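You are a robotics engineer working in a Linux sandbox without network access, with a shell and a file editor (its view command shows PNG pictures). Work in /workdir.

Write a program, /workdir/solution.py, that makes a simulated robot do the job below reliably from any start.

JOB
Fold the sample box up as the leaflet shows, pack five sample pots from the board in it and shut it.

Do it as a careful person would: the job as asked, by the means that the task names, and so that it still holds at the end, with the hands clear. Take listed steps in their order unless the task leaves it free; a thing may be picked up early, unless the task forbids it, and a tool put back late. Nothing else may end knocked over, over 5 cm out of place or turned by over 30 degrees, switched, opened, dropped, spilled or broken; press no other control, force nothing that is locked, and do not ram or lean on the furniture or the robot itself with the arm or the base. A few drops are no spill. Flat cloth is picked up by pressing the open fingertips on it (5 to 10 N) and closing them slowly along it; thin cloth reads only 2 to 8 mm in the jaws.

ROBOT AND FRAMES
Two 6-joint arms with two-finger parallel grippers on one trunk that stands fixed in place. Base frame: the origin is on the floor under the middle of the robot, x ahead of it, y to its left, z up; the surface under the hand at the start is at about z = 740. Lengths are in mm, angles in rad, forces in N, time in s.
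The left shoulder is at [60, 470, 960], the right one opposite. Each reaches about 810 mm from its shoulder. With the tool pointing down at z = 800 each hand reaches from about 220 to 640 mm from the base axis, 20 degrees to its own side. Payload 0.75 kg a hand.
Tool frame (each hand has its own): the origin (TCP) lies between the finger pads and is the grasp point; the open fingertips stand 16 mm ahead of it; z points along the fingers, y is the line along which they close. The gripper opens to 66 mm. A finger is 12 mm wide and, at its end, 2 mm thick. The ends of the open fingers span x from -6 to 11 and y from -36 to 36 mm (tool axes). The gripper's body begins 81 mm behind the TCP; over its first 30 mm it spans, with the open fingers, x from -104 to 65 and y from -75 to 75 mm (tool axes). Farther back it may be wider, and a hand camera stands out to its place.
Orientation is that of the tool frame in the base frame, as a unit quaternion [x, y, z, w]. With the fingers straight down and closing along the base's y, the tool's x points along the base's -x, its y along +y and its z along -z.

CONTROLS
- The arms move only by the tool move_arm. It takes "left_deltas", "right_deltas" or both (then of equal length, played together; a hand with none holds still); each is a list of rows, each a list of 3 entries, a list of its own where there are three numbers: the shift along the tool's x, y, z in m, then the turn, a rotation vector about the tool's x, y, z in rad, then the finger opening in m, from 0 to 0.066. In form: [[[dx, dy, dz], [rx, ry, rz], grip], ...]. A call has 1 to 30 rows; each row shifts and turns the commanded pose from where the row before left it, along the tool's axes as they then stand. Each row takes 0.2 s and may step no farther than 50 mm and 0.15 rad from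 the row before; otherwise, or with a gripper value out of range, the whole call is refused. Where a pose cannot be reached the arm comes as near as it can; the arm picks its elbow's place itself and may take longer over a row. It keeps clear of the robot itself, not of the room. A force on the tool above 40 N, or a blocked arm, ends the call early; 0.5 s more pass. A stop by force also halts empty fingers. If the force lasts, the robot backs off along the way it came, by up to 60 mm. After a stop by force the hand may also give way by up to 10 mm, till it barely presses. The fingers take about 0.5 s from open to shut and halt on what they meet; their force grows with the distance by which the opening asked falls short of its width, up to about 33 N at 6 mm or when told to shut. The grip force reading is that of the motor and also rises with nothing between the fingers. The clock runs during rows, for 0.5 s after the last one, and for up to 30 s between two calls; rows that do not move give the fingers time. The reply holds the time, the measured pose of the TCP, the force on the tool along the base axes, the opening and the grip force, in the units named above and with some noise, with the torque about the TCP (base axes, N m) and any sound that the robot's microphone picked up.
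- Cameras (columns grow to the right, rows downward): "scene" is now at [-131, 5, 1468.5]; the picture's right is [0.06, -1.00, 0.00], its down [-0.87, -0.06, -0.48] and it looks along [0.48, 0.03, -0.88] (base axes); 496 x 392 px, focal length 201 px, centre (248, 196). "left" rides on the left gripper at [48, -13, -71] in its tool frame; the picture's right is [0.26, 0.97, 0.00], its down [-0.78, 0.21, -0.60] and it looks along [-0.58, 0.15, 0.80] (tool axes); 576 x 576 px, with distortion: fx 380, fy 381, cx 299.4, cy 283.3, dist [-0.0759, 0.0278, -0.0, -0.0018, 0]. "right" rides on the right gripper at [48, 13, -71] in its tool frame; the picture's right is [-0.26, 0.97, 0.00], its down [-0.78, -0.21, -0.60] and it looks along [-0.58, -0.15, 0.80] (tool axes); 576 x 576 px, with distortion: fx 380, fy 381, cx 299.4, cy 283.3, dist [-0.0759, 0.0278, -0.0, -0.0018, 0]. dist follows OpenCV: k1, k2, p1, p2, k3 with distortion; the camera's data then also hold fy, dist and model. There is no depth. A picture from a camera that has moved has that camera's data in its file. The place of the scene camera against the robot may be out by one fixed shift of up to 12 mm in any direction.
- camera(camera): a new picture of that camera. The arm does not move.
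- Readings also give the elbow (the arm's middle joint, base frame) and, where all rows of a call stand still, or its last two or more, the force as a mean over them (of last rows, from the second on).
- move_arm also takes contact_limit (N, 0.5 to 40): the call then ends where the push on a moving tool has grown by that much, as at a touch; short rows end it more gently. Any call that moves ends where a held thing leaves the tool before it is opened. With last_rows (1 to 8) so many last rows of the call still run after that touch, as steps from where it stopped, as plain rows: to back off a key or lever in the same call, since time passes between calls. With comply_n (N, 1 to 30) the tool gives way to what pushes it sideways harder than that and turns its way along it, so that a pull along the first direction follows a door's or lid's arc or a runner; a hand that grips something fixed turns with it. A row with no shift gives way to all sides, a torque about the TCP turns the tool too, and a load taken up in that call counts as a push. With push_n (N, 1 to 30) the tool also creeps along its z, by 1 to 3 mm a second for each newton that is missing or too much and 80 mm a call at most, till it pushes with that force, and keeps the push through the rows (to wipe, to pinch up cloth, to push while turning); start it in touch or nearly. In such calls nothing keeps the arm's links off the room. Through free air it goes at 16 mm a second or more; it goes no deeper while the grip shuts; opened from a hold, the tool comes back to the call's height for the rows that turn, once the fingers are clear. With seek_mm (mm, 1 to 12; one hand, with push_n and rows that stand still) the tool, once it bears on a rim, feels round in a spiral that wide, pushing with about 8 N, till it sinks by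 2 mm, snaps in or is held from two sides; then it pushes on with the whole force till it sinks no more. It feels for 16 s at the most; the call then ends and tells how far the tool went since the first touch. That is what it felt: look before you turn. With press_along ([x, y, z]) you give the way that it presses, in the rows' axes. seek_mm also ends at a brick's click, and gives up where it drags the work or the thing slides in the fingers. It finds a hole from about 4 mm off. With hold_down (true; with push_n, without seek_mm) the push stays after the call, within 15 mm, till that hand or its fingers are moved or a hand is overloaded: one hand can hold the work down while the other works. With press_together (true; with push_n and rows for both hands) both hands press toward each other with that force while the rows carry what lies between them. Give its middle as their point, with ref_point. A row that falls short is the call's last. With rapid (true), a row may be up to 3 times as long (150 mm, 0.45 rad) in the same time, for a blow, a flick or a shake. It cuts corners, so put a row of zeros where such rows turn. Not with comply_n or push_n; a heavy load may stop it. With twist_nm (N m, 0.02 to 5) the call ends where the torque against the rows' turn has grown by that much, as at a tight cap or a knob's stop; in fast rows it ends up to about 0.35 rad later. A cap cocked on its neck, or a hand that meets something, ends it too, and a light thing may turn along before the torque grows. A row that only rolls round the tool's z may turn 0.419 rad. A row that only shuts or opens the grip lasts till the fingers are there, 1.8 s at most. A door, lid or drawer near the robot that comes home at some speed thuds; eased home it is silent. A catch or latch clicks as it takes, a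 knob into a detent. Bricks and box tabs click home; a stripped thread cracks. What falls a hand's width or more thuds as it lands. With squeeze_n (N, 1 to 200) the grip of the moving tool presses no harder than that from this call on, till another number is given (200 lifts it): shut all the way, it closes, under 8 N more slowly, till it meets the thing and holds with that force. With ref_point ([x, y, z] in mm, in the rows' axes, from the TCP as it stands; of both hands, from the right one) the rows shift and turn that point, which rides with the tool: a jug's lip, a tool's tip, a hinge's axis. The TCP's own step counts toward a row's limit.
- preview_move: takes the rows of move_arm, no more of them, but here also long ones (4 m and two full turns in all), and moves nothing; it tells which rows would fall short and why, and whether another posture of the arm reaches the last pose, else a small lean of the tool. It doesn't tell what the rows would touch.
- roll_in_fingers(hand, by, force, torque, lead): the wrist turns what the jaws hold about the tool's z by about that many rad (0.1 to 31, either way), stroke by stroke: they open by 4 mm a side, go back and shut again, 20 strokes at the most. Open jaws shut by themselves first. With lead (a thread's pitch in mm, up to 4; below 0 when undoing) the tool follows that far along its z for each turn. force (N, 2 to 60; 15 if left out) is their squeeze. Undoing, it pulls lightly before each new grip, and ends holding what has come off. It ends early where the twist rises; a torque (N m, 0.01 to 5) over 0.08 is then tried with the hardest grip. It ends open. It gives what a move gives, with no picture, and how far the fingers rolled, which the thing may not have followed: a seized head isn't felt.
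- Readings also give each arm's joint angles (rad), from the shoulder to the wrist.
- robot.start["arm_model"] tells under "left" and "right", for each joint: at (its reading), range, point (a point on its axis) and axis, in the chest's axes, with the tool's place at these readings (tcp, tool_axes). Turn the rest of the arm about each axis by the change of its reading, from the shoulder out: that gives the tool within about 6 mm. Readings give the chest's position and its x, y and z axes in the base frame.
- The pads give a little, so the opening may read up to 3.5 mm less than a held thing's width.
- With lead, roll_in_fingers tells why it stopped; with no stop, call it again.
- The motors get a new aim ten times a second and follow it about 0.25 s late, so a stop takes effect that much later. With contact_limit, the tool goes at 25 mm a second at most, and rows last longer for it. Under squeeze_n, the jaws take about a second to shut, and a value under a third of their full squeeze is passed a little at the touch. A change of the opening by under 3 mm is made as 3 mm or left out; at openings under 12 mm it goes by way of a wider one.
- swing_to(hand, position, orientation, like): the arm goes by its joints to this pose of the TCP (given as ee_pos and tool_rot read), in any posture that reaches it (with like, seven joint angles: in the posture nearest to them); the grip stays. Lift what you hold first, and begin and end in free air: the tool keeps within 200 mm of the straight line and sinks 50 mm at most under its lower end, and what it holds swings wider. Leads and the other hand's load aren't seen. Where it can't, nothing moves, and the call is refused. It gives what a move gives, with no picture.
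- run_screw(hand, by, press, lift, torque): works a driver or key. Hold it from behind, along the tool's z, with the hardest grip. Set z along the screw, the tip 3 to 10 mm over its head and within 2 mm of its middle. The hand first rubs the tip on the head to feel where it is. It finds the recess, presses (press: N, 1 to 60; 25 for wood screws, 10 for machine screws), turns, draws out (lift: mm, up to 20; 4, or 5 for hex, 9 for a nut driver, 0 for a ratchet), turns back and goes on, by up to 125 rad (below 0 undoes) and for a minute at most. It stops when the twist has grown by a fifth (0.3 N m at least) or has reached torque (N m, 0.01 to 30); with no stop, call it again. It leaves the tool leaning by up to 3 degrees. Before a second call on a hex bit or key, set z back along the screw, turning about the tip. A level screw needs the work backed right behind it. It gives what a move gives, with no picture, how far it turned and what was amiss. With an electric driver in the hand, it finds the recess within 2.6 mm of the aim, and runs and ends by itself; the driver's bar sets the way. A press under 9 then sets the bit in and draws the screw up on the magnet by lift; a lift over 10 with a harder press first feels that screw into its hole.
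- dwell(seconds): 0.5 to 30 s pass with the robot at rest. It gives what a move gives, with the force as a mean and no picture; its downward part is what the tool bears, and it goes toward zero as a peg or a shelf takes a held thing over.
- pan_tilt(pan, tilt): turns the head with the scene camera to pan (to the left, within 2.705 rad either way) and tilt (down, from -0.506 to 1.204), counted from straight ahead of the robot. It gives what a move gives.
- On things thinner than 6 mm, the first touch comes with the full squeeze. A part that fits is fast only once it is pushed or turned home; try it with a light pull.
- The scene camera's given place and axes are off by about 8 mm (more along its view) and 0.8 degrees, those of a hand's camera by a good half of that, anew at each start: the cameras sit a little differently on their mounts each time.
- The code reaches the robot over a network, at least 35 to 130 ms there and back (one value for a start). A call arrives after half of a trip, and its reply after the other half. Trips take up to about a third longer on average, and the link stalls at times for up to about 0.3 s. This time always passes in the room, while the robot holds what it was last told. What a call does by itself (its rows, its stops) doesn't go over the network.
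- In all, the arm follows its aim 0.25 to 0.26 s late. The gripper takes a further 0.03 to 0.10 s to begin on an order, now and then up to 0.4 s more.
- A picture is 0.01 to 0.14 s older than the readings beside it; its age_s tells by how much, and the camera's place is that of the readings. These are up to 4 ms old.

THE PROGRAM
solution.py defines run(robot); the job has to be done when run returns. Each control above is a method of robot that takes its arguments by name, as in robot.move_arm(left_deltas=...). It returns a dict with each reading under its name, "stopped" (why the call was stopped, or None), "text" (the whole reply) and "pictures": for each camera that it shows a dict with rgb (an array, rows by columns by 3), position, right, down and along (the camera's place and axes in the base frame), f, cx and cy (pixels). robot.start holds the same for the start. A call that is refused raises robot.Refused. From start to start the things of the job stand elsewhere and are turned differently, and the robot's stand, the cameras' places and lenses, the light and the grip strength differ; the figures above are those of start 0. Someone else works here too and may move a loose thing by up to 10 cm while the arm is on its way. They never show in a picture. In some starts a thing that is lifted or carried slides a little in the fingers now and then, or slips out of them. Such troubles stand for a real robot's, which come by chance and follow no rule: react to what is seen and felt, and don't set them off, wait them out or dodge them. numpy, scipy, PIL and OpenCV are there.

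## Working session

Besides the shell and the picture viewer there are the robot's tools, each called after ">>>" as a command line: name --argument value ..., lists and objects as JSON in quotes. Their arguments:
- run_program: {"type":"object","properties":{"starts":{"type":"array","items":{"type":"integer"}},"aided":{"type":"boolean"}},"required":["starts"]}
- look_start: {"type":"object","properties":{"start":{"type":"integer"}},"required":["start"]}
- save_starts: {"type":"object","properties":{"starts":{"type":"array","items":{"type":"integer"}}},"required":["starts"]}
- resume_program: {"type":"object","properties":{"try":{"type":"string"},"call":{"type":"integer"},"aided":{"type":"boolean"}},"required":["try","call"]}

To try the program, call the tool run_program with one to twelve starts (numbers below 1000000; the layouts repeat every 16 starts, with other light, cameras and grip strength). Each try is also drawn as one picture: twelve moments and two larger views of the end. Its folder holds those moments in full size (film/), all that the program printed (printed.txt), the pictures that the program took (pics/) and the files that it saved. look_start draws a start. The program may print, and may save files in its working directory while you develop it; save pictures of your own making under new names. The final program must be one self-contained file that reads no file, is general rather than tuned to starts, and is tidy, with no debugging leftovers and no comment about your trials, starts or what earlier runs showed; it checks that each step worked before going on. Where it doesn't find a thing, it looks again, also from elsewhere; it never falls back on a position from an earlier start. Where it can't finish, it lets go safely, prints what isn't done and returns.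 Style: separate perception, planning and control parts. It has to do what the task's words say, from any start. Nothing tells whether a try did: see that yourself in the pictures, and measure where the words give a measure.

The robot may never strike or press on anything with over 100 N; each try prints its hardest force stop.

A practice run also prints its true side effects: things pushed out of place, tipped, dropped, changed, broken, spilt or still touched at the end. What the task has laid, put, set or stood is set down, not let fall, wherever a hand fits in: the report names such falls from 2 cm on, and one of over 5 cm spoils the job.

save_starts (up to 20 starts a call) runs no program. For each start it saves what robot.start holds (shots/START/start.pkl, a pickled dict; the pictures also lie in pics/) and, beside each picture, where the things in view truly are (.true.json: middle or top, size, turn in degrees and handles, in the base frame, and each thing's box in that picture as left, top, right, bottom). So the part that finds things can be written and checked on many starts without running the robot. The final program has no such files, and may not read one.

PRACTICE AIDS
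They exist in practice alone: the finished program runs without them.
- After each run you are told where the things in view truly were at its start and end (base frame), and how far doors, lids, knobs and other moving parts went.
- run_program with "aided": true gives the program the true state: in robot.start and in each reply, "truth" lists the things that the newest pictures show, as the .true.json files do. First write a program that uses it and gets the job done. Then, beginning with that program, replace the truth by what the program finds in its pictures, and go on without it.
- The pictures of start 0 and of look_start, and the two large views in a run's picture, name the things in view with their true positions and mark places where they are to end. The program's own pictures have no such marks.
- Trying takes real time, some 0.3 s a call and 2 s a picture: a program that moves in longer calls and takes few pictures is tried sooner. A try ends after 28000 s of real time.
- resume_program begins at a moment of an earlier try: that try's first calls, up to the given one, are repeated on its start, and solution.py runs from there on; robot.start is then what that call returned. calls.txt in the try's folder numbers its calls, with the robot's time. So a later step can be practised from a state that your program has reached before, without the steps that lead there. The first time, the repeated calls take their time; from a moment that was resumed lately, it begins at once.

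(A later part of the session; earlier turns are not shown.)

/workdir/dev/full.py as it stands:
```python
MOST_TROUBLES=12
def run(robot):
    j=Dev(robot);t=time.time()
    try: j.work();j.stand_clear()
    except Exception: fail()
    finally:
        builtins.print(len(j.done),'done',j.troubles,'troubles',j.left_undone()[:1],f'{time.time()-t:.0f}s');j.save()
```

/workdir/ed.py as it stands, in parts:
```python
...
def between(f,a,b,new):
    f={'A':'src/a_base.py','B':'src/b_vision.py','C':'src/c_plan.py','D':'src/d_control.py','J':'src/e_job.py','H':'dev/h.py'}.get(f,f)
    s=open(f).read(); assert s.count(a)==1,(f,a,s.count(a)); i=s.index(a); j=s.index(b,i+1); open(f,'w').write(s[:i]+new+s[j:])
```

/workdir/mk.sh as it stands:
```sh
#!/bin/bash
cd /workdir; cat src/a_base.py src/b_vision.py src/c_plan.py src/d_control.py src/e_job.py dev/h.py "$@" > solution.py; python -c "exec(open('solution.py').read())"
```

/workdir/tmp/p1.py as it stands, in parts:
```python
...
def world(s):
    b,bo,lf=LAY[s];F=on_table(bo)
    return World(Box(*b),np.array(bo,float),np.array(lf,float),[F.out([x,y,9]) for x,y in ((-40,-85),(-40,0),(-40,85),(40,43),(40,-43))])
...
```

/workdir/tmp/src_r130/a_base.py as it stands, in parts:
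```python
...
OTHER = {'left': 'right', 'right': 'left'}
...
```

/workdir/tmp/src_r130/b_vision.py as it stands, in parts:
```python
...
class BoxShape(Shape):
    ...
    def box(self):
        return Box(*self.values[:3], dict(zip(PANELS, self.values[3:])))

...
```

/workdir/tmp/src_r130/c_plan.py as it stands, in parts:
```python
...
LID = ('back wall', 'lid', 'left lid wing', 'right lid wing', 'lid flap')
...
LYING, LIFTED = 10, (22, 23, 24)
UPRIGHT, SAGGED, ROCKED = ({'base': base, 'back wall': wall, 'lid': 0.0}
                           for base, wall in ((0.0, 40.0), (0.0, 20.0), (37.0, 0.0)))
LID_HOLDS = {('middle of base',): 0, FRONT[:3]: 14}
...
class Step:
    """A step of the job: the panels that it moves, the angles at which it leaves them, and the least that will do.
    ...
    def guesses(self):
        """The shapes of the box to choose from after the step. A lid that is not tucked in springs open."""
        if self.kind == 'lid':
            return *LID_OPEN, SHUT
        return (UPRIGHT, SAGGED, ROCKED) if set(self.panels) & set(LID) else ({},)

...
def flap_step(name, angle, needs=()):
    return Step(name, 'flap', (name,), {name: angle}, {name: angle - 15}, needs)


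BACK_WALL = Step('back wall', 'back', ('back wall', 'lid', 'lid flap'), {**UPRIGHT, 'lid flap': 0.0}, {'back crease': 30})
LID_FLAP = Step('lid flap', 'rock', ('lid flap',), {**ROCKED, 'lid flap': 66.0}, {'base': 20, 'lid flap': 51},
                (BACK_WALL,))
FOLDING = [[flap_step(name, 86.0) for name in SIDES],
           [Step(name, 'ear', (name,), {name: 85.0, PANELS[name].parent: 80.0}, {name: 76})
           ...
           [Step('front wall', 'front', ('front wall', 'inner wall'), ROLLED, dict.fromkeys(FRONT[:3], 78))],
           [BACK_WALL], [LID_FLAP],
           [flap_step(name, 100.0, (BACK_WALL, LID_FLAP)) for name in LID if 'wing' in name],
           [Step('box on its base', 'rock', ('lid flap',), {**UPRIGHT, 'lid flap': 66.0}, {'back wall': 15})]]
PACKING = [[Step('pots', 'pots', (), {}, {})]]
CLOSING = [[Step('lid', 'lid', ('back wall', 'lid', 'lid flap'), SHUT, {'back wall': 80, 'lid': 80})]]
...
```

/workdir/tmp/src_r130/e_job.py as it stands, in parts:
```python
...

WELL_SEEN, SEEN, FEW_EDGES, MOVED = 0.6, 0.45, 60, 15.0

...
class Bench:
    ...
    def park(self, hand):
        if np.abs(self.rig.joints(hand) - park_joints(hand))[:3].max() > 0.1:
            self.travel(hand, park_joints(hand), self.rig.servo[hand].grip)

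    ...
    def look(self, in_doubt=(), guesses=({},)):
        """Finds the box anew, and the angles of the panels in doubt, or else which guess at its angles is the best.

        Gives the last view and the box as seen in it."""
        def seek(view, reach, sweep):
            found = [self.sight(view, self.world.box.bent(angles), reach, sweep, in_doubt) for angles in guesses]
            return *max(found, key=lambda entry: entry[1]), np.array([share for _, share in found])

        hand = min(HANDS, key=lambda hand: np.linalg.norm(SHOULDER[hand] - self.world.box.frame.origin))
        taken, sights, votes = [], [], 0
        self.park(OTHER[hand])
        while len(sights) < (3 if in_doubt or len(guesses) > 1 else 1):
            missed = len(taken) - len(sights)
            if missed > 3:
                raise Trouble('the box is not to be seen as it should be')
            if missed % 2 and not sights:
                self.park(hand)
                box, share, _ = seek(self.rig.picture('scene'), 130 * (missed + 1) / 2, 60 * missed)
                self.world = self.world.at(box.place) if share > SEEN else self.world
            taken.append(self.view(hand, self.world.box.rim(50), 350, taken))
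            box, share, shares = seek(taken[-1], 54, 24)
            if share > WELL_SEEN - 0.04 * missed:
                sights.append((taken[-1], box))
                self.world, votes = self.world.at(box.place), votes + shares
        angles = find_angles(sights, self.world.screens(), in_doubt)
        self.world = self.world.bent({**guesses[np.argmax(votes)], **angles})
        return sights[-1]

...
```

```bash
cd /workdir && cat > tmp/e.py <<'EOF'
import sys; sys.path.insert(0,'tmp'); from ed import *
sub('C','''UPRIGHT, SAGGED, ROCKED = ({'base': base, 'back wall': wall, 'lid': 0.0}
                           for base, wall in ((0.0, 40.0), (0.0, 20.0), (37.0, 0.0)))''','''UPRIGHT, SAGGED, ROCKED = POSTURES = [{'base': base, 'back wall': wall, 'lid': 0.0}
                                      for base, wall in ((0.0, 40.0), (0.0, 20.0), (37.0, 0.0))]''')
sub('C','return (UPRIGHT, SAGGED, ROCKED) if set','return POSTURES if set')
between('C','BACK_WALL = Step(','FOLDING = ','''ON_ITS_LID = (Step('back wall', 'back', (*LID[:2], 'lid flap'), {**UPRIGHT, 'lid flap': 0.0}, {'back crease': 30}),
              Step('lid flap', 'rock', ('lid flap',), {**ROCKED, 'lid flap': 66.0}, {'base': 20, 'lid flap': 51}))
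''')
between('C','           [BACK_WALL], [LID_FLAP],','PACKING = ','''           [ON_ITS_LID[0]], [replace(ON_ITS_LID[1], needs=ON_ITS_LID[:1])],
           [flap_step(name, 100.0, ON_ITS_LID) for name in LID if 'wing' in name],
           [Step('base down', 'rock', ('lid flap',), {**UPRIGHT, 'lid flap': 66.0}, {'back wall': 30}, ON_ITS_LID)]]
''')
sub('J','WELL_SEEN, SEEN, FEW_EDGES, MOVED = 0.6, 0.45, 60, 15.0','WELL_SEEN, SEEN, CLEAR_LEAD, FEW_EDGES, MOVED = 0.6, 0.45, 0.25, 60, 15.0')
sub('J','''        taken, sights, votes = [], [], 0
        self.park(OTHER[hand])
        while len(sights) < (3 if in_doubt or len(guesses) > 1 else 1):''','''        taken, sights, votes, guesses = [], [], 0, POSTURES if self.world.box.rocked else guesses
        self.park(OTHER[hand])
        while len(sights) < (3 if in_doubt or np.diff(np.sort(np.r_[0, votes]))[-1] < CLEAR_LEAD else 1):''')
EOF
python -c "exec(open('tmp/e.py').read())"; ./mk.sh dev/full.py
```

```text
(no output)
```

>>> run_program --starts '[144,145,146,147,149,150,151,152,153,155,157,158]' --aided true

```text
start 144: the program ran to its end; ended at 1613 s after 687 calls; force stops 0; side effects: none; picture: runs/131_start144/film.png
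truly, at the start (base frame, mm): sample box middle [409.0, 206.0, 741.0], turned -19.0 degrees; sample pot middle [424.0, -297.0, 761.0], turned -157.0 degrees; sample box inside top [409.0, 208.0, 743.0], turned -19.0 degrees; sample pot middle [445.0, -215.0, 761.0], turned 169.0 degrees; sample pot middle [357.0, -236.0, 761.0], turned -174.0 degrees; sample pot middle [467.0, -133.0, 761.0], turned 135.0 degrees; sample pot middle [378.0, -154.0, 761.0], turned 152.0 degrees; board middle [406.0, -205.0, 744.0], turned 165.0 degrees; sample box inner wall middle [360.0, 60.0, 741.0], turned to -0.0 degrees (shut 90.0, open 0.0); sample box wall top middle [369.0, 86.0, 741.0], turned to -0.0 degrees (shut 90.0, open 0.0); sample box front wall middle [377.0, 112.0, 741.0], turned to -0.0 degrees (shut 90.0, open 0.0); sample box left front ear middle [258.0, 151.0, 741.0], turned to -0.0 degrees (shut 90.0, open 0.0); sample box right front ear middle [497.0, 71.0, 741.0], turned to -0.0 degrees (shut 90.0, open 0.0); sample box left side middle [289.0, 246.0, 741.0], turned to 0.0 degrees (shut 90.0, open 0.0); sample box right side middle [529.0, 166.0, 741.0], turned to 0.0 degrees (shut 90.0, open 0.0); sample box back wall middle [440.0, 300.0, 741.0], turned to -0.0 degrees (shut 90.0, open 0.0)
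truly, at the end (base frame, mm): sample box middle [441.0, 77.0, 741.0], turned -28.0 degrees; board middle [406.0, -205.0, 744.0], turned 165.0 degrees
truly, parts that move: sample box inner wall turns from 90 (shut) to 0 (open) degrees: -0 at the start, -2.3 to 109.1 on the way, 96.2 at the end; sample box wall top turns from 90 (shut) to 0 (open) degrees: -0 at the start, -0 to 98.4 on the way, 82.9 at the end; sample box front wall turns from 90 (shut) to 0 (open) degrees: -0 at the start, -0.1 to 90.8 on the way, 89.4 at the end; sample box left front ear turns from 90 (shut) to 0 (open) degrees: -0 at the start, -14.5 to 138.5 on the way, 89.6 at the end; sample box right front ear turns from 90 (shut) to 0 (open) degrees: -0 at the start, -13.6 to 149.4 on the way, 89.6 at the end; sample box left side turns from 90 (shut) to 0 (open) degrees: 0 at the start, 0 to 143 on the way, 89.6 at the end; sample box right side turns from 90 (shut) to 0 (open) degrees: 0 at the start, 0 to 142.6 on the way, 89.6 at the end; sample box back wall turns from 90 (shut) to 0 (open) degrees: -0 at the start, -0.9 to 90.5 on the way, 87.5 at the end
16 done 1 troubles [] 1876s

start 145: the program ran to its end; ended at 1668 s after 681 calls; force stops 0; side effects: none; picture: runs/131_start145/film.png
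truly, at the start (base frame, mm): sample box middle [315.0, 136.0, 741.0], turned -98.0 degrees; sample pot middle [314.0, -292.0, 761.0], turned -177.0 degrees; sample box inside top [316.0, 135.0, 743.0], turned -98.0 degrees; sample pot middle [412.0, -152.0, 761.0], turned 115.0 degrees; sample pot middle [322.0, -141.0, 761.0], turned 132.0 degrees; sample pot middle [363.0, -222.0, 761.0], turned 149.0 degrees; sample pot middle [273.0, -211.0, 761.0], turned 166.0 degrees; sample box right side middle [297.0, 11.0, 741.0], turned to 0.0 degrees (shut 90.0, open 0.0); sample box right front ear middle [198.0, 24.0, 741.0], turned to -0.0 degrees (shut 90.0, open 0.0); board middle [330.0, -199.0, 744.0], turned 145.0 degrees; sample box front wall middle [217.0, 149.0, 741.0], turned to -0.0 degrees (shut 90.0, open 0.0); sample box right back ear middle [395.0, -3.0, 741.0], turned to 0.0 degrees (shut 90.0, open 0.0); sample box wall top middle [189.0, 153.0, 741.0], turned to -0.0 degrees (shut 90.0, open 0.0); sample box back wall middle [413.0, 122.0, 741.0], turned to -0.0 degrees (shut 90.0, open 0.0); sample box inner wall middle [162.0, 157.0, 741.0], turned to -0.0 degrees (shut 90.0, open 0.0); sample box right lid wing middle [492.0, -6.0, 741.0], turned to 0.0 degrees (shut 90.0, open 0.0)
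truly, at the end (base frame, mm): sample box middle [325.0, 130.0, 741.0], turned -10.0 degrees; board middle [332.0, -201.0, 744.0], turned 144.0 degrees
truly, parts that move: sample box right side turns from 90 (shut) to 0 (open) degrees: 0 at the start, 0 to 143.4 on the way, 89.3 at the end; sample box right front ear turns from 90 (shut) to 0 (open) degrees: -0 at the start, -15.9 to 142.2 on the way, 89.6 at the end; sample box front wall turns from 90 (shut) to 0 (open) degrees: -0 at the start, -0.3 to 90.5 on the way, 89.5 at the end; sample box right back ear turns from 90 (shut) to 0 (open) degrees: 0 at the start, -16.3 to 141.5 on the way, 89.5 at the end; sample box wall top turns from 90 (shut) to 0 (open) degrees: -0 at the start, -0 to 98.1 on the way, 81.9 at the end; sample box back wall turns from 90 (shut) to 0 (open) degrees: -0 at the start, -0.8 to 90.6 on the way, 88.4 at the end; sample box inner wall turns from 90 (shut) to 0 (open) degrees: -0 at the start, -1.1 to 109.2 on the way, 97.2 at the end; sample box right lid wing turns from 90 (shut) to 0 (open) degrees: 0 at the start, 0 to 171.1 on the way, 100.6 at the end
16 done 0 troubles [] 1956s

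start 146: the program ran to its end; ended at 1841 s after 751 calls; force stops 0; side effects: none; picture: runs/131_start146/film.png
truly, at the start (base frame, mm): sample box middle [295.0, 114.0, 741.0], turned -119.0 degrees; sample pot middle [453.0, -335.0, 761.0], turned -144.0 degrees; sample box inside top [297.0, 113.0, 743.0], turned -119.0 degrees; sample pot middle [458.0, -165.0, 761.0], turned 148.0 degrees; sample pot middle [374.0, -290.0, 761.0], turned -161.0 degrees; sample pot middle [455.0, -250.0, 761.0], turned -178.0 degrees; sample pot middle [377.0, -205.0, 761.0], turned 165.0 degrees; sample box back wall middle [381.0, 65.0, 741.0], turned to -0.0 degrees (shut 90.0, open 0.0); sample box right back ear middle [319.0, -44.0, 741.0], turned to 0.0 degrees (shut 90.0, open 0.0); sample box right lid wing middle [408.0, -83.0, 741.0], turned to 0.0 degrees (shut 90.0, open 0.0); sample box lid middle [463.0, 19.0, 741.0], turned to 0.0 degrees (shut 90.0, open 0.0); sample box right side middle [233.0, 4.0, 741.0], turned to 0.0 degrees (shut 90.0, open 0.0); sample box left back ear middle [442.0, 175.0, 741.0], turned to 0.0 degrees (shut 90.0, open 0.0); sample box lid flap middle [540.0, -25.0, 741.0], turned to 0.0 degrees (shut 90.0, open 0.0); board middle [416.0, -249.0, 744.0], turned 178.0 degrees; sample box left lid wing middle [522.0, 118.0, 741.0], turned to 0.0 degrees (shut 90.0, open 0.0)
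truly, at the end (base frame, mm): board middle [416.0, -249.0, 744.0], turned 178.0 degrees; box leaflet middle [566.0, 495.0, 873.0], turned -96.0 degrees
truly, parts that move: sample box back wall turns from 90 (shut) to 0 (open) degrees: -0 at the start, -0.7 to 90.5 on the way, 88.2 at the end; sample box right back ear turns from 90 (shut) to 0 (open) degrees: 0 at the start, -9.1 to 147.7 on the way, 90.4 at the end; sample box right lid wing turns from 90 (shut) to 0 (open) degrees: 0 at the start, 0 to 168.3 on the way, 98.9 at the end; sample box lid turns from 90 (shut) to 0 (open) degrees: 0 at the start, -0.8 to 92.5 on the way, 92.5 at the end; sample box right side turns from 90 (shut) to 0 (open) degrees: 0 at the start, 0 to 140.3 on the way, 89.3 at the end; sample box left back ear turns from 90 (shut) to 0 (open) degrees: 0 at the start, -22.5 to 147.4 on the way, 89.5 at the end; sample box lid flap turns from 90 (shut) to 0 (open) degrees: 0 at the start, -6.3 to 115.5 on the way, 87.3 at the end; sample box left lid wing turns from 90 (shut) to 0 (open) degrees: 0 at the start, 0 to 172 on the way, 101.5 at the end
16 done 1 troubles [] 2091s

start 147: the program ran to its end; ended at 1867 s after 684 calls; force stops 1, the hardest at 40 N; side effects: sample box is still touched; picture: runs/131_start147/film.png
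truly, at the start (base frame, mm): sample box middle [341.0, 211.0, 741.0], turned -88.0 degrees; sample pot middle [330.0, -129.0, 761.0], turned 37.0 degrees; sample box inside top [342.0, 211.0, 743.0], turned -88.0 degrees; sample pot middle [283.0, -58.0, 761.0], turned 71.0 degrees; sample pot middle [373.0, -50.0, 761.0], turned 54.0 degrees; sample pot middle [377.0, -200.0, 761.0], turned 3.0 degrees; sample pot middle [420.0, -121.0, 761.0], turned 20.0 degrees; sample box right side middle [344.0, 85.0, 741.0], turned to 0.0 degrees (shut 90.0, open 0.0); sample box right front ear middle [244.0, 82.0, 741.0], turned to -0.0 degrees (shut 90.0, open 0.0); sample box front wall middle [242.0, 208.0, 741.0], turned to -0.0 degrees (shut 90.0, open 0.0); sample box right back ear middle [442.0, 88.0, 741.0], turned to 0.0 degrees (shut 90.0, open 0.0); board middle [363.0, -107.0, 744.0], turned 33.0 degrees; sample box back wall middle [439.0, 214.0, 741.0], turned to -0.0 degrees (shut 90.0, open 0.0); sample box left side middle [337.0, 337.0, 741.0], turned to 0.0 degrees (shut 90.0, open 0.0); sample box right lid wing middle [539.0, 101.0, 741.0], turned to 0.0 degrees (shut 90.0, open 0.0); sample box left front ear middle [237.0, 334.0, 741.0], turned to -0.0 degrees (shut 90.0, open 0.0)
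truly, at the end (base frame, mm): sample box middle [348.0, 195.0, 741.0], turned 115.0 degrees; sample pot middle [329.0, -130.0, 761.0], turned 37.0 degrees; sample box inside top [346.0, 195.0, 743.0], turned 115.0 degrees; sample pot middle [282.0, -59.0, 761.0], turned 71.0 degrees; sample pot middle [419.0, -122.0, 761.0], turned 20.0 degrees; sample box inner wall middle [483.0, 259.0, 761.0], turned to 20.9 degrees (shut 90.0, open 0.0); sample box wall top middle [462.0, 249.0, 748.0], turned to 4.4 degrees (shut 90.0, open 0.0); sample box front wall middle [437.0, 237.0, 744.0], turned to 6.5 degrees (shut 90.0, open 0.0); sample box back wall middle [258.0, 153.0, 742.0], turned to 0.0 degrees (shut 90.0, open 0.0); sample box right back ear middle [251.0, 234.0, 768.0], turned to 89.1 degrees (shut 90.0, open 0.0); sample box right front ear middle [385.0, 295.0, 768.0], turned to 78.4 degrees (shut 90.0, open 0.0); sample box left front ear middle [447.0, 161.0, 767.0], turned to 80.3 degrees (shut 90.0, open 0.0); sample box right side middle [304.0, 289.0, 766.0], turned to 85.7 degrees (shut 90.0, open 0.0); sample box left side middle [391.0, 102.0, 766.0], turned to 87.1 degrees (shut 90.0, open 0.0); sample box lid middle [174.0, 113.0, 742.0], turned to -0.0 degrees (shut 90.0, open 0.0); sample box left lid wing middle [220.0, 8.0, 742.0], turned to 0.3 degrees (shut 90.0, open 0.0)
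truly, parts that move: sample box right side turns from 90 (shut) to 0 (open) degrees: 0 at the start, 0 to 145.5 on the way, 85.7 at the end; sample box right front ear turns from 90 (shut) to 0 (open) degrees: -0 at the start, -21 to 133.6 on the way, 78.4 at the end; sample box front wall turns from 90 (shut) to 0 (open) degrees: -0 at the start, -0.4 to 7.5 on the way, 6.5 at the end; sample box right back ear turns from 90 (shut) to 0 (open) degrees: 0 at the start, -21.3 to 151.7 on the way, 89.1 at the end; sample box back wall turns from 90 (shut) to 0 (open) degrees: -0 at the start, -0.3 to 0.3 on the way, 0 at the end; sample box left side turns from 90 (shut) to 0 (open) degrees: 0 at the start, 0 to 147.9 on the way, 87.1 at the end; sample box right lid wing turns from 90 (shut) to 0 (open) degrees: 0 at the start, 0 to 0.8 on the way, 0.8 at the end; sample box left front ear turns from 90 (shut) to 0 (open) degrees: -0 at the start, -27.5 to 138.1 on the way, 80.3 at the end
Traceback (most recent call last): | File "solution.py", line 2764, in fold | File "solution.py", line 2544, in fold_front | File "solution.py", line 2449, in expect | <run_path>.Trouble: the inner wall is not between the fingers
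8 done 13 troubles ['front wall'] 2122s

start 149: the program ran to its end; ended at 1665 s after 694 calls; force stops 0; side effects: none; picture: runs/131_start149/film.png
truly, at the start (base frame, mm): sample box middle [301.0, 221.0, 741.0], turned 27.0 degrees; sample pot middle [240.0, -67.0, 761.0], turned 65.0 degrees; sample box inside top [300.0, 223.0, 743.0], turned 27.0 degrees; sample pot middle [318.0, -219.0, 761.0], turned -3.0 degrees; sample pot middle [370.0, -144.0, 761.0], turned 14.0 degrees; sample pot middle [331.0, -69.0, 761.0], turned 48.0 degrees; sample pot middle [279.0, -143.0, 761.0], turned 31.0 degrees; board middle [315.0, -125.0, 744.0], turned 27.0 degrees; sample box front wall middle [345.0, 133.0, 741.0], turned to -0.0 degrees (shut 90.0, open 0.0); sample box wall top middle [358.0, 108.0, 741.0], turned to -0.0 degrees (shut 90.0, open 0.0); sample box inner wall middle [370.0, 84.0, 741.0], turned to -0.0 degrees (shut 90.0, open 0.0); sample box left front ear middle [234.0, 75.0, 741.0], turned to -0.0 degrees (shut 90.0, open 0.0); sample box left side middle [188.0, 164.0, 741.0], turned to 0.0 degrees (shut 90.0, open 0.0); sample box right front ear middle [458.0, 189.0, 741.0], turned to -0.0 degrees (shut 90.0, open 0.0); sample box right side middle [413.0, 278.0, 741.0], turned to 0.0 degrees (shut 90.0, open 0.0); sample box back wall middle [256.0, 309.0, 741.0], turned to -0.0 degrees (shut 90.0, open 0.0)
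truly, at the end (base frame, mm): sample box middle [422.0, 85.0, 741.0], turned -26.0 degrees
truly, parts that move: sample box front wall turns from 90 (shut) to 0 (open) degrees: -0 at the start, -0.1 to 90.8 on the way, 89.5 at the end; sample box wall top turns from 90 (shut) to 0 (open) degrees: -0 at the start, -0 to 98.1 on the way, 82 at the end; sample box inner wall turns from 90 (shut) to 0 (open) degrees: -0 at the start, -0 to 109.6 on the way, 97 at the end; sample box left front ear turns from 90 (shut) to 0 (open) degrees: -0 at the start, -17.2 to 143.1 on the way, 89.6 at the end; sample box left side turns from 90 (shut) to 0 (open) degrees: 0 at the start, 0 to 144 on the way, 89.8 at the end; sample box right front ear turns from 90 (shut) to 0 (open) degrees: -0 at the start, -19 to 133.8 on the way, 89.6 at the end; sample box right side turns from 90 (shut) to 0 (open) degrees: 0 at the start, 0 to 144.7 on the way, 89.2 at the end; sample box back wall turns from 90 (shut) to 0 (open) degrees: -0 at the start, -0.9 to 90.6 on the way, 87.4 at the end
16 done 2 troubles [] 1927s

start 150: the program ran to its end; ended at 1905 s after 741 calls; force stops 0; side effects: none; picture: runs/131_start150/film.png
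truly, at the start (base frame, mm): sample box middle [370.0, 232.0, 741.0], turned -65.0 degrees; sample pot middle [491.0, -49.0, 761.0], turned -165.0 degrees; sample box inside top [371.0, 233.0, 743.0], turned -65.0 degrees; sample pot middle [404.0, -22.0, 761.0], turned 178.0 degrees; sample pot middle [506.0, -132.0, 761.0], turned -131.0 degrees; sample pot middle [420.0, -105.0, 761.0], turned -148.0 degrees; sample pot middle [475.0, 35.0, 761.0], turned 161.0 degrees; sample box back wall middle [459.0, 275.0, 741.0], turned to -0.0 degrees (shut 90.0, open 0.0); sample box left side middle [316.0, 346.0, 741.0], turned to 0.0 degrees (shut 90.0, open 0.0); sample box left back ear middle [405.0, 388.0, 741.0], turned to 0.0 degrees (shut 90.0, open 0.0); sample box right side middle [424.0, 118.0, 741.0], turned to 0.0 degrees (shut 90.0, open 0.0); sample box right back ear middle [512.0, 161.0, 741.0], turned to 0.0 degrees (shut 90.0, open 0.0); sample box front wall middle [280.0, 190.0, 741.0], turned to -0.0 degrees (shut 90.0, open 0.0); sample box lid middle [544.0, 315.0, 741.0], turned to -0.0 degrees (shut 90.0, open 0.0); sample box wall top middle [255.0, 178.0, 741.0], turned to -0.0 degrees (shut 90.0, open 0.0); board middle [451.0, -56.0, 744.0], turned -169.0 degrees
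truly, at the end (base frame, mm): sample box middle [472.0, 473.0, 741.0], turned 40.0 degrees; sample pot middle [491.0, -49.0, 761.0], turned -165.0 degrees; sample box inside top [471.0, 474.0, 743.0], turned 40.0 degrees; sample pot middle [404.0, -22.0, 761.0], turned 178.0 degrees; sample pot middle [506.0, -132.0, 761.0], turned -131.0 degrees; sample pot middle [420.0, -105.0, 761.0], turned -148.0 degrees; sample pot middle [475.0, 35.0, 761.0], turned 161.0 degrees; sample box wall top middle [518.0, 418.0, 790.0], turned to 91.8 degrees (shut 90.0, open 0.0); sample box left side middle [394.0, 408.0, 766.0], turned to 89.5 degrees (shut 90.0, open 0.0); sample box left front ear middle [462.0, 372.0, 766.0], turned to 89.6 degrees (shut 90.0, open 0.0); sample box left back ear middle [368.0, 482.0, 766.0], turned to 84.7 degrees (shut 90.0, open 0.0); sample box inner wall middle [515.0, 421.0, 766.0], turned to 87.4 degrees (shut 90.0, open 0.0); sample box front wall middle [520.0, 416.0, 766.0], turned to 89.4 degrees (shut 90.0, open 0.0); sample box left lid wing middle [271.0, 534.0, 808.0], turned to 0.4 degrees (shut 90.0, open 0.0); sample box lid flap middle [331.0, 643.0, 865.0], turned to 76.4 degrees (shut 90.0, open 0.0); sample box lid middle [362.0, 606.0, 806.0], turned to 6.0 degrees (shut 90.0, open 0.0)
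truly, parts that move: sample box back wall turns from 90 (shut) to 0 (open) degrees: -0 at the start, -0.8 to 37.6 on the way, 29.6 at the end; sample box left side turns from 90 (shut) to 0 (open) degrees: 0 at the start, 0 to 146.4 on the way, 89.5 at the end; sample box left back ear turns from 90 (shut) to 0 (open) degrees: 0 at the start, -23.8 to 144.5 on the way, 84.7 at the end; sample box right side turns from 90 (shut) to 0 (open) degrees: 0 at the start, 0 to 142.4 on the way, 89.4 at the end; sample box right back ear turns from 90 (shut) to 0 (open) degrees: 0 at the start, -13.4 to 140.5 on the way, 83.6 at the end; sample box front wall turns from 90 (shut) to 0 (open) degrees: -0 at the start, -0.3 to 90.8 on the way, 89.4 at the end; sample box lid turns from 90 (shut) to 0 (open) degrees: -0 at the start, -0.1 to 21.6 on the way, 6 at the end; sample box wall top turns from 90 (shut) to 0 (open) degrees: -0 at the start, -0 to 97.9 on the way, 91.8 at the end
Traceback (most recent call last): | File "solution.py", line 2821, in recover | File "solution.py", line 2765, in fold | File "solution.py", line 2788, in check | <run_path>.Trouble: the lid flap may not have stayed
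10 done 13 troubles ['lid flap'] 2148s

start 151: the program ran to its end; ended at 1562 s after 677 calls; force stops 0; side effects: none; picture: runs/131_start151/film.png
truly, at the start (base frame, mm): sample box middle [404.0, 277.0, 741.0], turned -96.0 degrees; sample pot middle [378.0, 3.0, 761.0], turned -148.0 degrees; sample box inside top [405.0, 277.0, 743.0], turned -96.0 degrees; sample pot middle [453.0, -127.0, 761.0], turned -97.0 degrees; sample pot middle [453.0, -37.0, 761.0], turned -114.0 degrees; sample pot middle [528.0, -77.0, 761.0], turned -80.0 degrees; sample pot middle [378.0, -87.0, 761.0], turned -131.0 degrees; board middle [434.0, -72.0, 744.0], turned -118.0 degrees; sample box front wall middle [305.0, 288.0, 741.0], turned to -0.0 degrees (shut 90.0, open 0.0); sample box wall top middle [278.0, 291.0, 741.0], turned to -0.0 degrees (shut 90.0, open 0.0); sample box right side middle [389.0, 151.0, 741.0], turned to 0.0 degrees (shut 90.0, open 0.0); sample box back wall middle [502.0, 266.0, 741.0], turned to -0.0 degrees (shut 90.0, open 0.0); sample box inner wall middle [251.0, 294.0, 741.0], turned to -0.0 degrees (shut 90.0, open 0.0); sample box left side middle [418.0, 402.0, 741.0], turned to 0.0 degrees (shut 90.0, open 0.0); sample box right front ear middle [290.0, 163.0, 741.0], turned to -0.0 degrees (shut 90.0, open 0.0); sample box left front ear middle [318.0, 413.0, 741.0], turned to -0.0 degrees (shut 90.0, open 0.0)
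truly, at the end (base frame, mm): sample box inside top [321.0, 154.0, 743.0], turned 3.0 degrees
truly, parts that move: sample box front wall turns from 90 (shut) to 0 (open) degrees: -0 at the start, -0.1 to 90.8 on the way, 89.5 at the end; sample box wall top turns from 90 (shut) to 0 (open) degrees: -0 at the start, -0 to 98.4 on the way, 82.6 at the end; sample box right side turns from 90 (shut) to 0 (open) degrees: 0 at the start, 0 to 143.3 on the way, 89.3 at the end; sample box back wall turns from 90 (shut) to 0 (open) degrees: -0 at the start, -0.9 to 90.5 on the way, 88.3 at the end; sample box inner wall turns from 90 (shut) to 0 (open) degrees: -0 at the start, -2.9 to 109.4 on the way, 96.4 at the end; sample box left side turns from 90 (shut) to 0 (open) degrees: 0 at the start, 0 to 144.4 on the way, 89.3 at the end; sample box right front ear turns from 90 (shut) to 0 (open) degrees: -0 at the start, -15.1 to 137.4 on the way, 89.6 at the end; sample box left front ear turns from 90 (shut) to 0 (open) degrees: -0 at the start, -18.4 to 139.1 on the way, 89.6 at the end
16 done 2 troubles [] 1832s

start 152: the program ran to its end; ended at 1528 s after 653 calls; force stops 0; side effects: none; picture: runs/131_start152/film.png
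truly, at the start (base frame, mm): sample box middle [294.0, 197.0, 741.0], turned -63.0 degrees; sample pot middle [339.0, -145.0, 761.0], turned -89.0 degrees; sample box inside top [296.0, 197.0, 743.0], turned -63.0 degrees; sample pot middle [490.0, -148.0, 761.0], turned -38.0 degrees; sample pot middle [417.0, -192.0, 761.0], turned -72.0 degrees; sample pot middle [412.0, -101.0, 761.0], turned -55.0 degrees; sample pot middle [485.0, -57.0, 761.0], turned -21.0 degrees; sample box right side middle [351.0, 84.0, 741.0], turned to 0.0 degrees (shut 90.0, open 0.0); sample box right front ear middle [261.0, 39.0, 741.0], turned to -0.0 degrees (shut 90.0, open 0.0); sample box right back ear middle [439.0, 128.0, 741.0], turned to 0.0 degrees (shut 90.0, open 0.0); sample box front wall middle [206.0, 153.0, 741.0], turned to -0.0 degrees (shut 90.0, open 0.0); board middle [433.0, -136.0, 744.0], turned -59.0 degrees; sample box back wall middle [383.0, 241.0, 741.0], turned to -0.0 degrees (shut 90.0, open 0.0); sample box right lid wing middle [521.0, 181.0, 741.0], turned to 0.0 degrees (shut 90.0, open 0.0); sample box left side middle [238.0, 310.0, 741.0], turned to 0.0 degrees (shut 90.0, open 0.0); sample box lid middle [466.0, 283.0, 741.0], turned to -0.0 degrees (shut 90.0, open 0.0)
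truly, at the end (base frame, mm): sample box middle [391.0, 98.0, 741.0], turned -20.0 degrees; sample box inside top [392.0, 99.0, 743.0], turned -20.0 degrees
truly, parts that move: sample box right side turns from 90 (shut) to 0 (open) degrees: 0 at the start, 0 to 143.6 on the way, 89.7 at the end; sample box right front ear turns from 90 (shut) to 0 (open) degrees: -0 at the start, -16.3 to 136.8 on the way, 89.6 at the end; sample box right back ear turns from 90 (shut) to 0 (open) degrees: 0 at the start, -16.7 to 147.9 on the way, 89.4 at the end; sample box front wall turns from 90 (shut) to 0 (open) degrees: -0 at the start, -0.1 to 90.8 on the way, 89.5 at the end; sample box back wall turns from 90 (shut) to 0 (open) degrees: -0 at the start, -0.3 to 90.6 on the way, 87.5 at the end; sample box right lid wing turns from 90 (shut) to 0 (open) degrees: 0 at the start, 0 to 170 on the way, 100.1 at the end; sample box left side turns from 90 (shut) to 0 (open) degrees: 0 at the start, 0 to 145.4 on the way, 89.4 at the end; sample box lid turns from 90 (shut) to 0 (open) degrees: -0 at the start, -0.9 to 93.1 on the way, 93.1 at the end
16 done 1 troubles [] 1801s

start 153: the program ran to its end; ended at 2064 s after 888 calls; force stops 0; side effects: sample board pots was pushed out of place; picture: runs/131_start153/film.png
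truly, at the start (base frame, mm): sample box middle [344.0, 172.0, 741.0], turned -68.0 degrees; sample pot middle [455.0, -207.0, 761.0], turned -122.0 degrees; sample box inside top [346.0, 172.0, 743.0], turned -68.0 degrees; sample pot middle [426.0, -127.0, 761.0], turned -156.0 degrees; sample pot middle [397.0, -47.0, 761.0], turned 170.0 degrees; sample pot middle [336.0, -115.0, 761.0], turned -173.0 degrees; sample pot middle [365.0, -194.0, 761.0], turned -139.0 degrees; sample box right side middle [391.0, 55.0, 741.0], turned to 0.0 degrees (shut 90.0, open 0.0); sample box right front ear middle [298.0, 18.0, 741.0], turned to -0.0 degrees (shut 90.0, open 0.0); sample box front wall middle [253.0, 135.0, 741.0], turned to -0.0 degrees (shut 90.0, open 0.0); sample box wall top middle [227.0, 125.0, 741.0], turned to -0.0 degrees (shut 90.0, open 0.0); sample box right back ear middle [482.0, 91.0, 741.0], turned to 0.0 degrees (shut 90.0, open 0.0); sample box inner wall middle [201.0, 115.0, 741.0], turned to -0.0 degrees (shut 90.0, open 0.0); sample box back wall middle [436.0, 208.0, 741.0], turned to -0.0 degrees (shut 90.0, open 0.0); board middle [388.0, -141.0, 744.0], turned -160.0 degrees; sample box left side middle [298.0, 289.0, 741.0], turned to 0.0 degrees (shut 90.0, open 0.0)
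truly, at the end (base frame, mm): sample box middle [261.0, -395.0, 804.0], turned -80.0 degrees; sample pot middle [487.0, -388.0, 755.0], turned -35.0 degrees; sample box inside top [263.0, -395.0, 805.0], turned -80.0 degrees; sample pot middle [472.0, -309.0, 755.0], turned -108.0 degrees; sample pot middle [479.0, -349.0, 755.0], turned -126.0 degrees; sample pot middle [493.0, -428.0, 755.0], turned -125.0 degrees; sample pot middle [453.0, -434.0, 755.0], turned 57.0 degrees; sample box wall top middle [232.0, -400.0, 886.0], turned to 71.6 degrees (shut 90.0, open 0.0); sample box front wall middle [215.0, -404.0, 867.0], turned to 89.8 degrees (shut 90.0, open 0.0); sample box inner wall middle [222.0, -402.0, 865.0], turned to 107.1 degrees (shut 90.0, open 0.0); sample box right side middle [293.0, -493.0, 825.0], turned to 89.0 degrees (shut 90.0, open 0.0); sample box right back ear middle [349.0, -455.0, 782.0], turned to 81.4 degrees (shut 90.0, open 0.0); sample box left side middle [256.0, -292.0, 825.0], turned to 89.2 degrees (shut 90.0, open 0.0); sample box left back ear middle [321.0, -308.0, 782.0], turned to 83.5 degrees (shut 90.0, open 0.0); sample box back wall middle [343.0, -380.0, 752.0], turned to 10.5 degrees (shut 90.0, open 0.0); sample box right lid wing middle [453.0, -457.0, 760.0], turned to 93.2 degrees (shut 90.0, open 0.0)
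truly, parts that move: sample box right side turns from 90 (shut) to 0 (open) degrees: 0 at the start, 0 to 144.1 on the way, 89 at the end; sample box right front ear turns from 90 (shut) to 0 (open) degrees: -0 at the start, -17.6 to 142.9 on the way, 89.6 at the end; sample box front wall turns from 90 (shut) to 0 (open) degrees: -0 at the start, -0.1 to 90.7 on the way, 89.8 at the end; sample box wall top turns from 90 (shut) to 0 (open) degrees: -0 at the start, -0 to 97.9 on the way, 71.6 at the end; sample box right back ear turns from 90 (shut) to 0 (open) degrees: 0 at the start, -17.9 to 145.6 on the way, 81.4 at the end; sample box inner wall turns from 90 (shut) to 0 (open) degrees: -0 at the start, -0.2 to 109.6 on the way, 107.1 at the end; sample box back wall turns from 90 (shut) to 0 (open) degrees: -0 at the start, -0.8 to 90.6 on the way, 10.5 at the end; sample box left side turns from 90 (shut) to 0 (open) degrees: 0 at the start, 0 to 146.5 on the way, 89.2 at the end
Traceback (most recent call last): | File "solution.py", line 2821, in recover | File "solution.py", line 2761, in fold | File "solution.py", line 2846, in next_step | <run_path>.Trouble: the lid cannot be reached
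15 done 13 troubles ['lid'] 2686s

start 155: the program ran to its end; ended at 1717 s after 711 calls; force stops 0; side effects: none; picture: runs/131_start155/film.png
truly, at the start (base frame, mm): sample box middle [327.0, 128.0, 741.0], turned -80.0 degrees; sample pot middle [309.0, -106.0, 761.0], turned 85.0 degrees; sample box inside top [329.0, 129.0, 743.0], turned -80.0 degrees; sample pot middle [311.0, -197.0, 761.0], turned 68.0 degrees; sample pot middle [235.0, -159.0, 761.0], turned 102.0 degrees; sample pot middle [387.0, -235.0, 761.0], turned 34.0 degrees; sample pot middle [385.0, -144.0, 761.0], turned 51.0 degrees; sample box right side middle [349.0, 4.0, 741.0], turned to 0.0 degrees (shut 90.0, open 0.0); sample box front wall middle [230.0, 111.0, 741.0], turned to -0.0 degrees (shut 90.0, open 0.0); sample box back wall middle [424.0, 146.0, 741.0], turned to -0.0 degrees (shut 90.0, open 0.0); sample box right front ear middle [251.0, -13.0, 741.0], turned to -0.0 degrees (shut 90.0, open 0.0); sample box right back ear middle [446.0, 22.0, 741.0], turned to 0.0 degrees (shut 90.0, open 0.0); sample box left side middle [305.0, 253.0, 741.0], turned to 0.0 degrees (shut 90.0, open 0.0); board middle [329.0, -161.0, 744.0], turned 64.0 degrees; sample box left front ear middle [206.0, 235.0, 741.0], turned to -0.0 degrees (shut 90.0, open 0.0); sample box left back ear middle [401.0, 270.0, 741.0], turned to 0.0 degrees (shut 90.0, open 0.0)
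truly, at the end (base frame, mm): sample box middle [330.0, 136.0, 741.0], turned -13.0 degrees; box leaflet middle [562.0, 531.0, 873.0], turned -85.0 degrees; board middle [328.0, -163.0, 744.0], turned 63.0 degrees
truly, parts that move: sample box right side turns from 90 (shut) to 0 (open) degrees: 0 at the start, 0 to 143.4 on the way, 89.6 at the end; sample box front wall turns from 90 (shut) to 0 (open) degrees: -0 at the start, -0.1 to 90.5 on the way, 89.5 at the end; sample box back wall turns from 90 (shut) to 0 (open) degrees: -0 at the start, -0.5 to 90.6 on the way, 90 at the end; sample box right front ear turns from 90 (shut) to 0 (open) degrees: -0 at the start, -15.4 to 139.7 on the way, 89.6 at the end; sample box right back ear turns from 90 (shut) to 0 (open) degrees: 0 at the start, -16 to 147.6 on the way, 89.6 at the end; sample box left side turns from 90 (shut) to 0 (open) degrees: 0 at the start, 0 to 148.4 on the way, 89.2 at the end; sample box left front ear turns from 90 (shut) to 0 (open) degrees: -0 at the start, -28 to 147 on the way, 89.6 at the end; sample box left back ear turns from 90 (shut) to 0 (open) degrees: 0 at the start, -28.4 to 149.1 on the way, 89.6 at the end
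16 done 0 troubles [] 1990s

start 157: the program ran to its end; ended at 1762 s after 770 calls; force stops 4, the hardest at 40 N; side effects: none; picture: runs/131_start157/film.png
truly, at the start (base frame, mm): sample box middle [304.0, 293.0, 741.0], turned -96.0 degrees; sample pot middle [363.0, -121.0, 761.0], turned 157.0 degrees; sample box inside top [306.0, 292.0, 743.0], turned -96.0 degrees; sample pot middle [325.0, -196.0, 761.0], turned -169.0 degrees; sample pot middle [402.0, -45.0, 761.0], turned 123.0 degrees; sample pot middle [311.0, -46.0, 761.0], turned 140.0 degrees; sample pot middle [273.0, -122.0, 761.0], turned 174.0 degrees; board middle [328.0, -102.0, 744.0], turned 153.0 degrees; sample box right side middle [290.0, 167.0, 741.0], turned to 0.0 degrees (shut 90.0, open 0.0); sample box right back ear middle [388.0, 157.0, 741.0], turned to 0.0 degrees (shut 90.0, open 0.0); sample box back wall middle [402.0, 282.0, 741.0], turned to -0.0 degrees (shut 90.0, open 0.0); sample box right lid wing middle [486.0, 157.0, 741.0], turned to 0.0 degrees (shut 90.0, open 0.0); sample box front wall middle [206.0, 303.0, 741.0], turned to -0.0 degrees (shut 90.0, open 0.0); sample box lid middle [495.0, 272.0, 741.0], turned to -0.0 degrees (shut 90.0, open 0.0); sample box left side middle [317.0, 418.0, 741.0], turned to 0.0 degrees (shut 90.0, open 0.0); sample box left back ear middle [415.0, 407.0, 741.0], turned to 0.0 degrees (shut 90.0, open 0.0)
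truly, at the end (base frame, mm): sample box middle [341.0, 141.0, 741.0], turned 8.0 degrees; box leaflet middle [557.0, 623.0, 873.0], turned -98.0 degrees
truly, parts that move: sample box right side turns from 90 (shut) to 0 (open) degrees: 0 at the start, 0 to 141.2 on the way, 89.3 at the end; sample box right back ear turns from 90 (shut) to 0 (open) degrees: 0 at the start, -11 to 141.4 on the way, 89.4 at the end; sample box back wall turns from 90 (shut) to 0 (open) degrees: -0 at the start, -0.4 to 90.5 on the way, 87.6 at the end; sample box right lid wing turns from 90 (shut) to 0 (open) degrees: 0 at the start, 0 to 170.6 on the way, 100.9 at the end; sample box front wall turns from 90 (shut) to 0 (open) degrees: -0 at the start, -0.1 to 90.6 on the way, 89.5 at the end; sample box lid turns from 90 (shut) to 0 (open) degrees: -0 at the start, -1 to 92.9 on the way, 92.9 at the end; sample box left side turns from 90 (shut) to 0 (open) degrees: 0 at the start, 0 to 146.6 on the way, 89.4 at the end; sample box left back ear turns from 90 (shut) to 0 (open) degrees: 0 at the start, -24.3 to 147.1 on the way, 89.4 at the end
16 done 6 troubles [] 2026s

start 158: the program ran to its end; ended at 1955 s after 732 calls; force stops 1, the hardest at 40 N; side effects: sample box is still touched; sample box front is still touched; sample box inner is still touched; picture: runs/131_start158/film.png
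truly, at the start (base frame, mm): sample box middle [338.0, 290.0, 741.0], turned -123.0 degrees; sample pot middle [368.0, -85.0, 761.0], turned -78.0 degrees; sample box inside top [340.0, 289.0, 743.0], turned -123.0 degrees; sample pot middle [421.0, -158.0, 761.0], turned -61.0 degrees; sample pot middle [452.0, -73.0, 761.0], turned -44.0 degrees; sample pot middle [284.0, -97.0, 761.0], turned -112.0 degrees; sample pot middle [337.0, -170.0, 761.0], turned -95.0 degrees; board middle [374.0, -125.0, 744.0], turned -82.0 degrees; sample box back wall middle [421.0, 235.0, 741.0], turned to -0.0 degrees (shut 90.0, open 0.0); sample box right side middle [269.0, 184.0, 741.0], turned to 0.0 degrees (shut 90.0, open 0.0); sample box right back ear middle [351.0, 130.0, 741.0], turned to 0.0 degrees (shut 90.0, open 0.0); sample box front wall middle [256.0, 344.0, 741.0], turned to -0.0 degrees (shut 90.0, open 0.0); sample box lid middle [499.0, 184.0, 741.0], turned to 0.0 degrees (shut 90.0, open 0.0); sample box left side middle [408.0, 395.0, 741.0], turned to 0.0 degrees (shut 90.0, open 0.0); sample box wall top middle [232.0, 359.0, 741.0], turned to -0.0 degrees (shut 90.0, open 0.0); sample box right lid wing middle [437.0, 86.0, 741.0], turned to 0.0 degrees (shut 90.0, open 0.0)
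truly, at the end (base frame, mm): sample box middle [351.0, 164.0, 741.0], turned 117.0 degrees; sample box inside top [349.0, 163.0, 743.0], turned 117.0 degrees; sample pot middle [421.0, -158.0, 761.0], turned -61.0 degrees; sample pot middle [452.0, -73.0, 761.0], turned -44.0 degrees; sample pot middle [284.0, -97.0, 761.0], turned -112.0 degrees; sample pot middle [337.0, -170.0, 761.0], turned -95.0 degrees; sample box front wall middle [418.0, 198.0, 766.0], turned to 88.4 degrees (shut 90.0, open 0.0); sample box inner wall middle [402.0, 190.0, 777.0], turned to 107.1 degrees (shut 90.0, open 0.0); sample box wall top middle [416.0, 197.0, 793.0], turned to 37.6 degrees (shut 90.0, open 0.0); sample box back wall middle [262.0, 120.0, 742.0], turned to 2.0 degrees (shut 90.0, open 0.0); sample box right back ear middle [250.0, 198.0, 768.0], turned to 82.6 degrees (shut 90.0, open 0.0); sample box left back ear middle [319.0, 63.0, 768.0], turned to 85.1 degrees (shut 90.0, open 0.0); sample box right side middle [304.0, 256.0, 766.0], turned to 86.0 degrees (shut 90.0, open 0.0); sample box left side middle [397.0, 72.0, 766.0], turned to 86.0 degrees (shut 90.0, open 0.0); sample box lid middle [179.0, 78.0, 744.0], turned to -1.6 degrees (shut 90.0, open 0.0); sample box left lid wing middle [228.0, -27.0, 744.0], turned to 0.4 degrees (shut 90.0, open 0.0)
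truly, parts that move: sample box back wall turns from 90 (shut) to 0 (open) degrees: -0 at the start, -0.4 to 18.5 on the way, 2 at the end; sample box right side turns from 90 (shut) to 0 (open) degrees: 0 at the start, 0 to 142.5 on the way, 86 at the end; sample box right back ear turns from 90 (shut) to 0 (open) degrees: 0 at the start, -13.6 to 141.7 on the way, 82.6 at the end; sample box front wall turns from 90 (shut) to 0 (open) degrees: -0 at the start, -0.1 to 90.7 on the way, 88.4 at the end; sample box lid turns from 90 (shut) to 0 (open) degrees: 0 at the start, -1.7 to 0.1 on the way, -1.6 at the end; sample box left side turns from 90 (shut) to 0 (open) degrees: 0 at the start, 0 to 146.1 on the way, 86 at the end; sample box wall top turns from 90 (shut) to 0 (open) degrees: -0 at the start, -0 to 74.1 on the way, 37.6 at the end; sample box right lid wing turns from 90 (shut) to 0 (open) degrees: 0 at the start, 0 to 0.4 on the way, 0.3 at the end
Traceback (most recent call last): | File "solution.py", line 2550, in fold_front | File "solution.py", line 2559, in roll_over | File "solution.py", line 2449, in expect | <run_path>.Trouble: the inner wall has not come down
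8 done 13 troubles ['front wall'] 2324s
```

```bash
cd /workdir; ls; wc -l src/*.py dev/h.py; ls runs | tail -15
```

```text
cam.py
dev
ed.py
edgeres.py
errfit.py
errfit2.py
final.py
fing.py
fing2.py
flatfit.py
geo_truth.py
ident.py
ident2.py
ident3.py
ident4.py
kin0.py
lay.py
mk.sh
mm.py
mont.py
mosaic.py
o.sh
pics
rect.py
runs
servo.py
shape.py
shots
solution.py
src
start0
tmp
   520 src/a_base.py
   535 src/b_vision.py
   990 src/c_plan.py
   173 src/d_control.py
   660 src/e_job.py
   107 dev/h.py
  2985 total
128_start100
129_start100
130_start100
131_start144
131_start145
131_start146
131_start147
131_start149
131_start150
131_start151
131_start152
131_start153
131_start155
131_start157
131_start158
```

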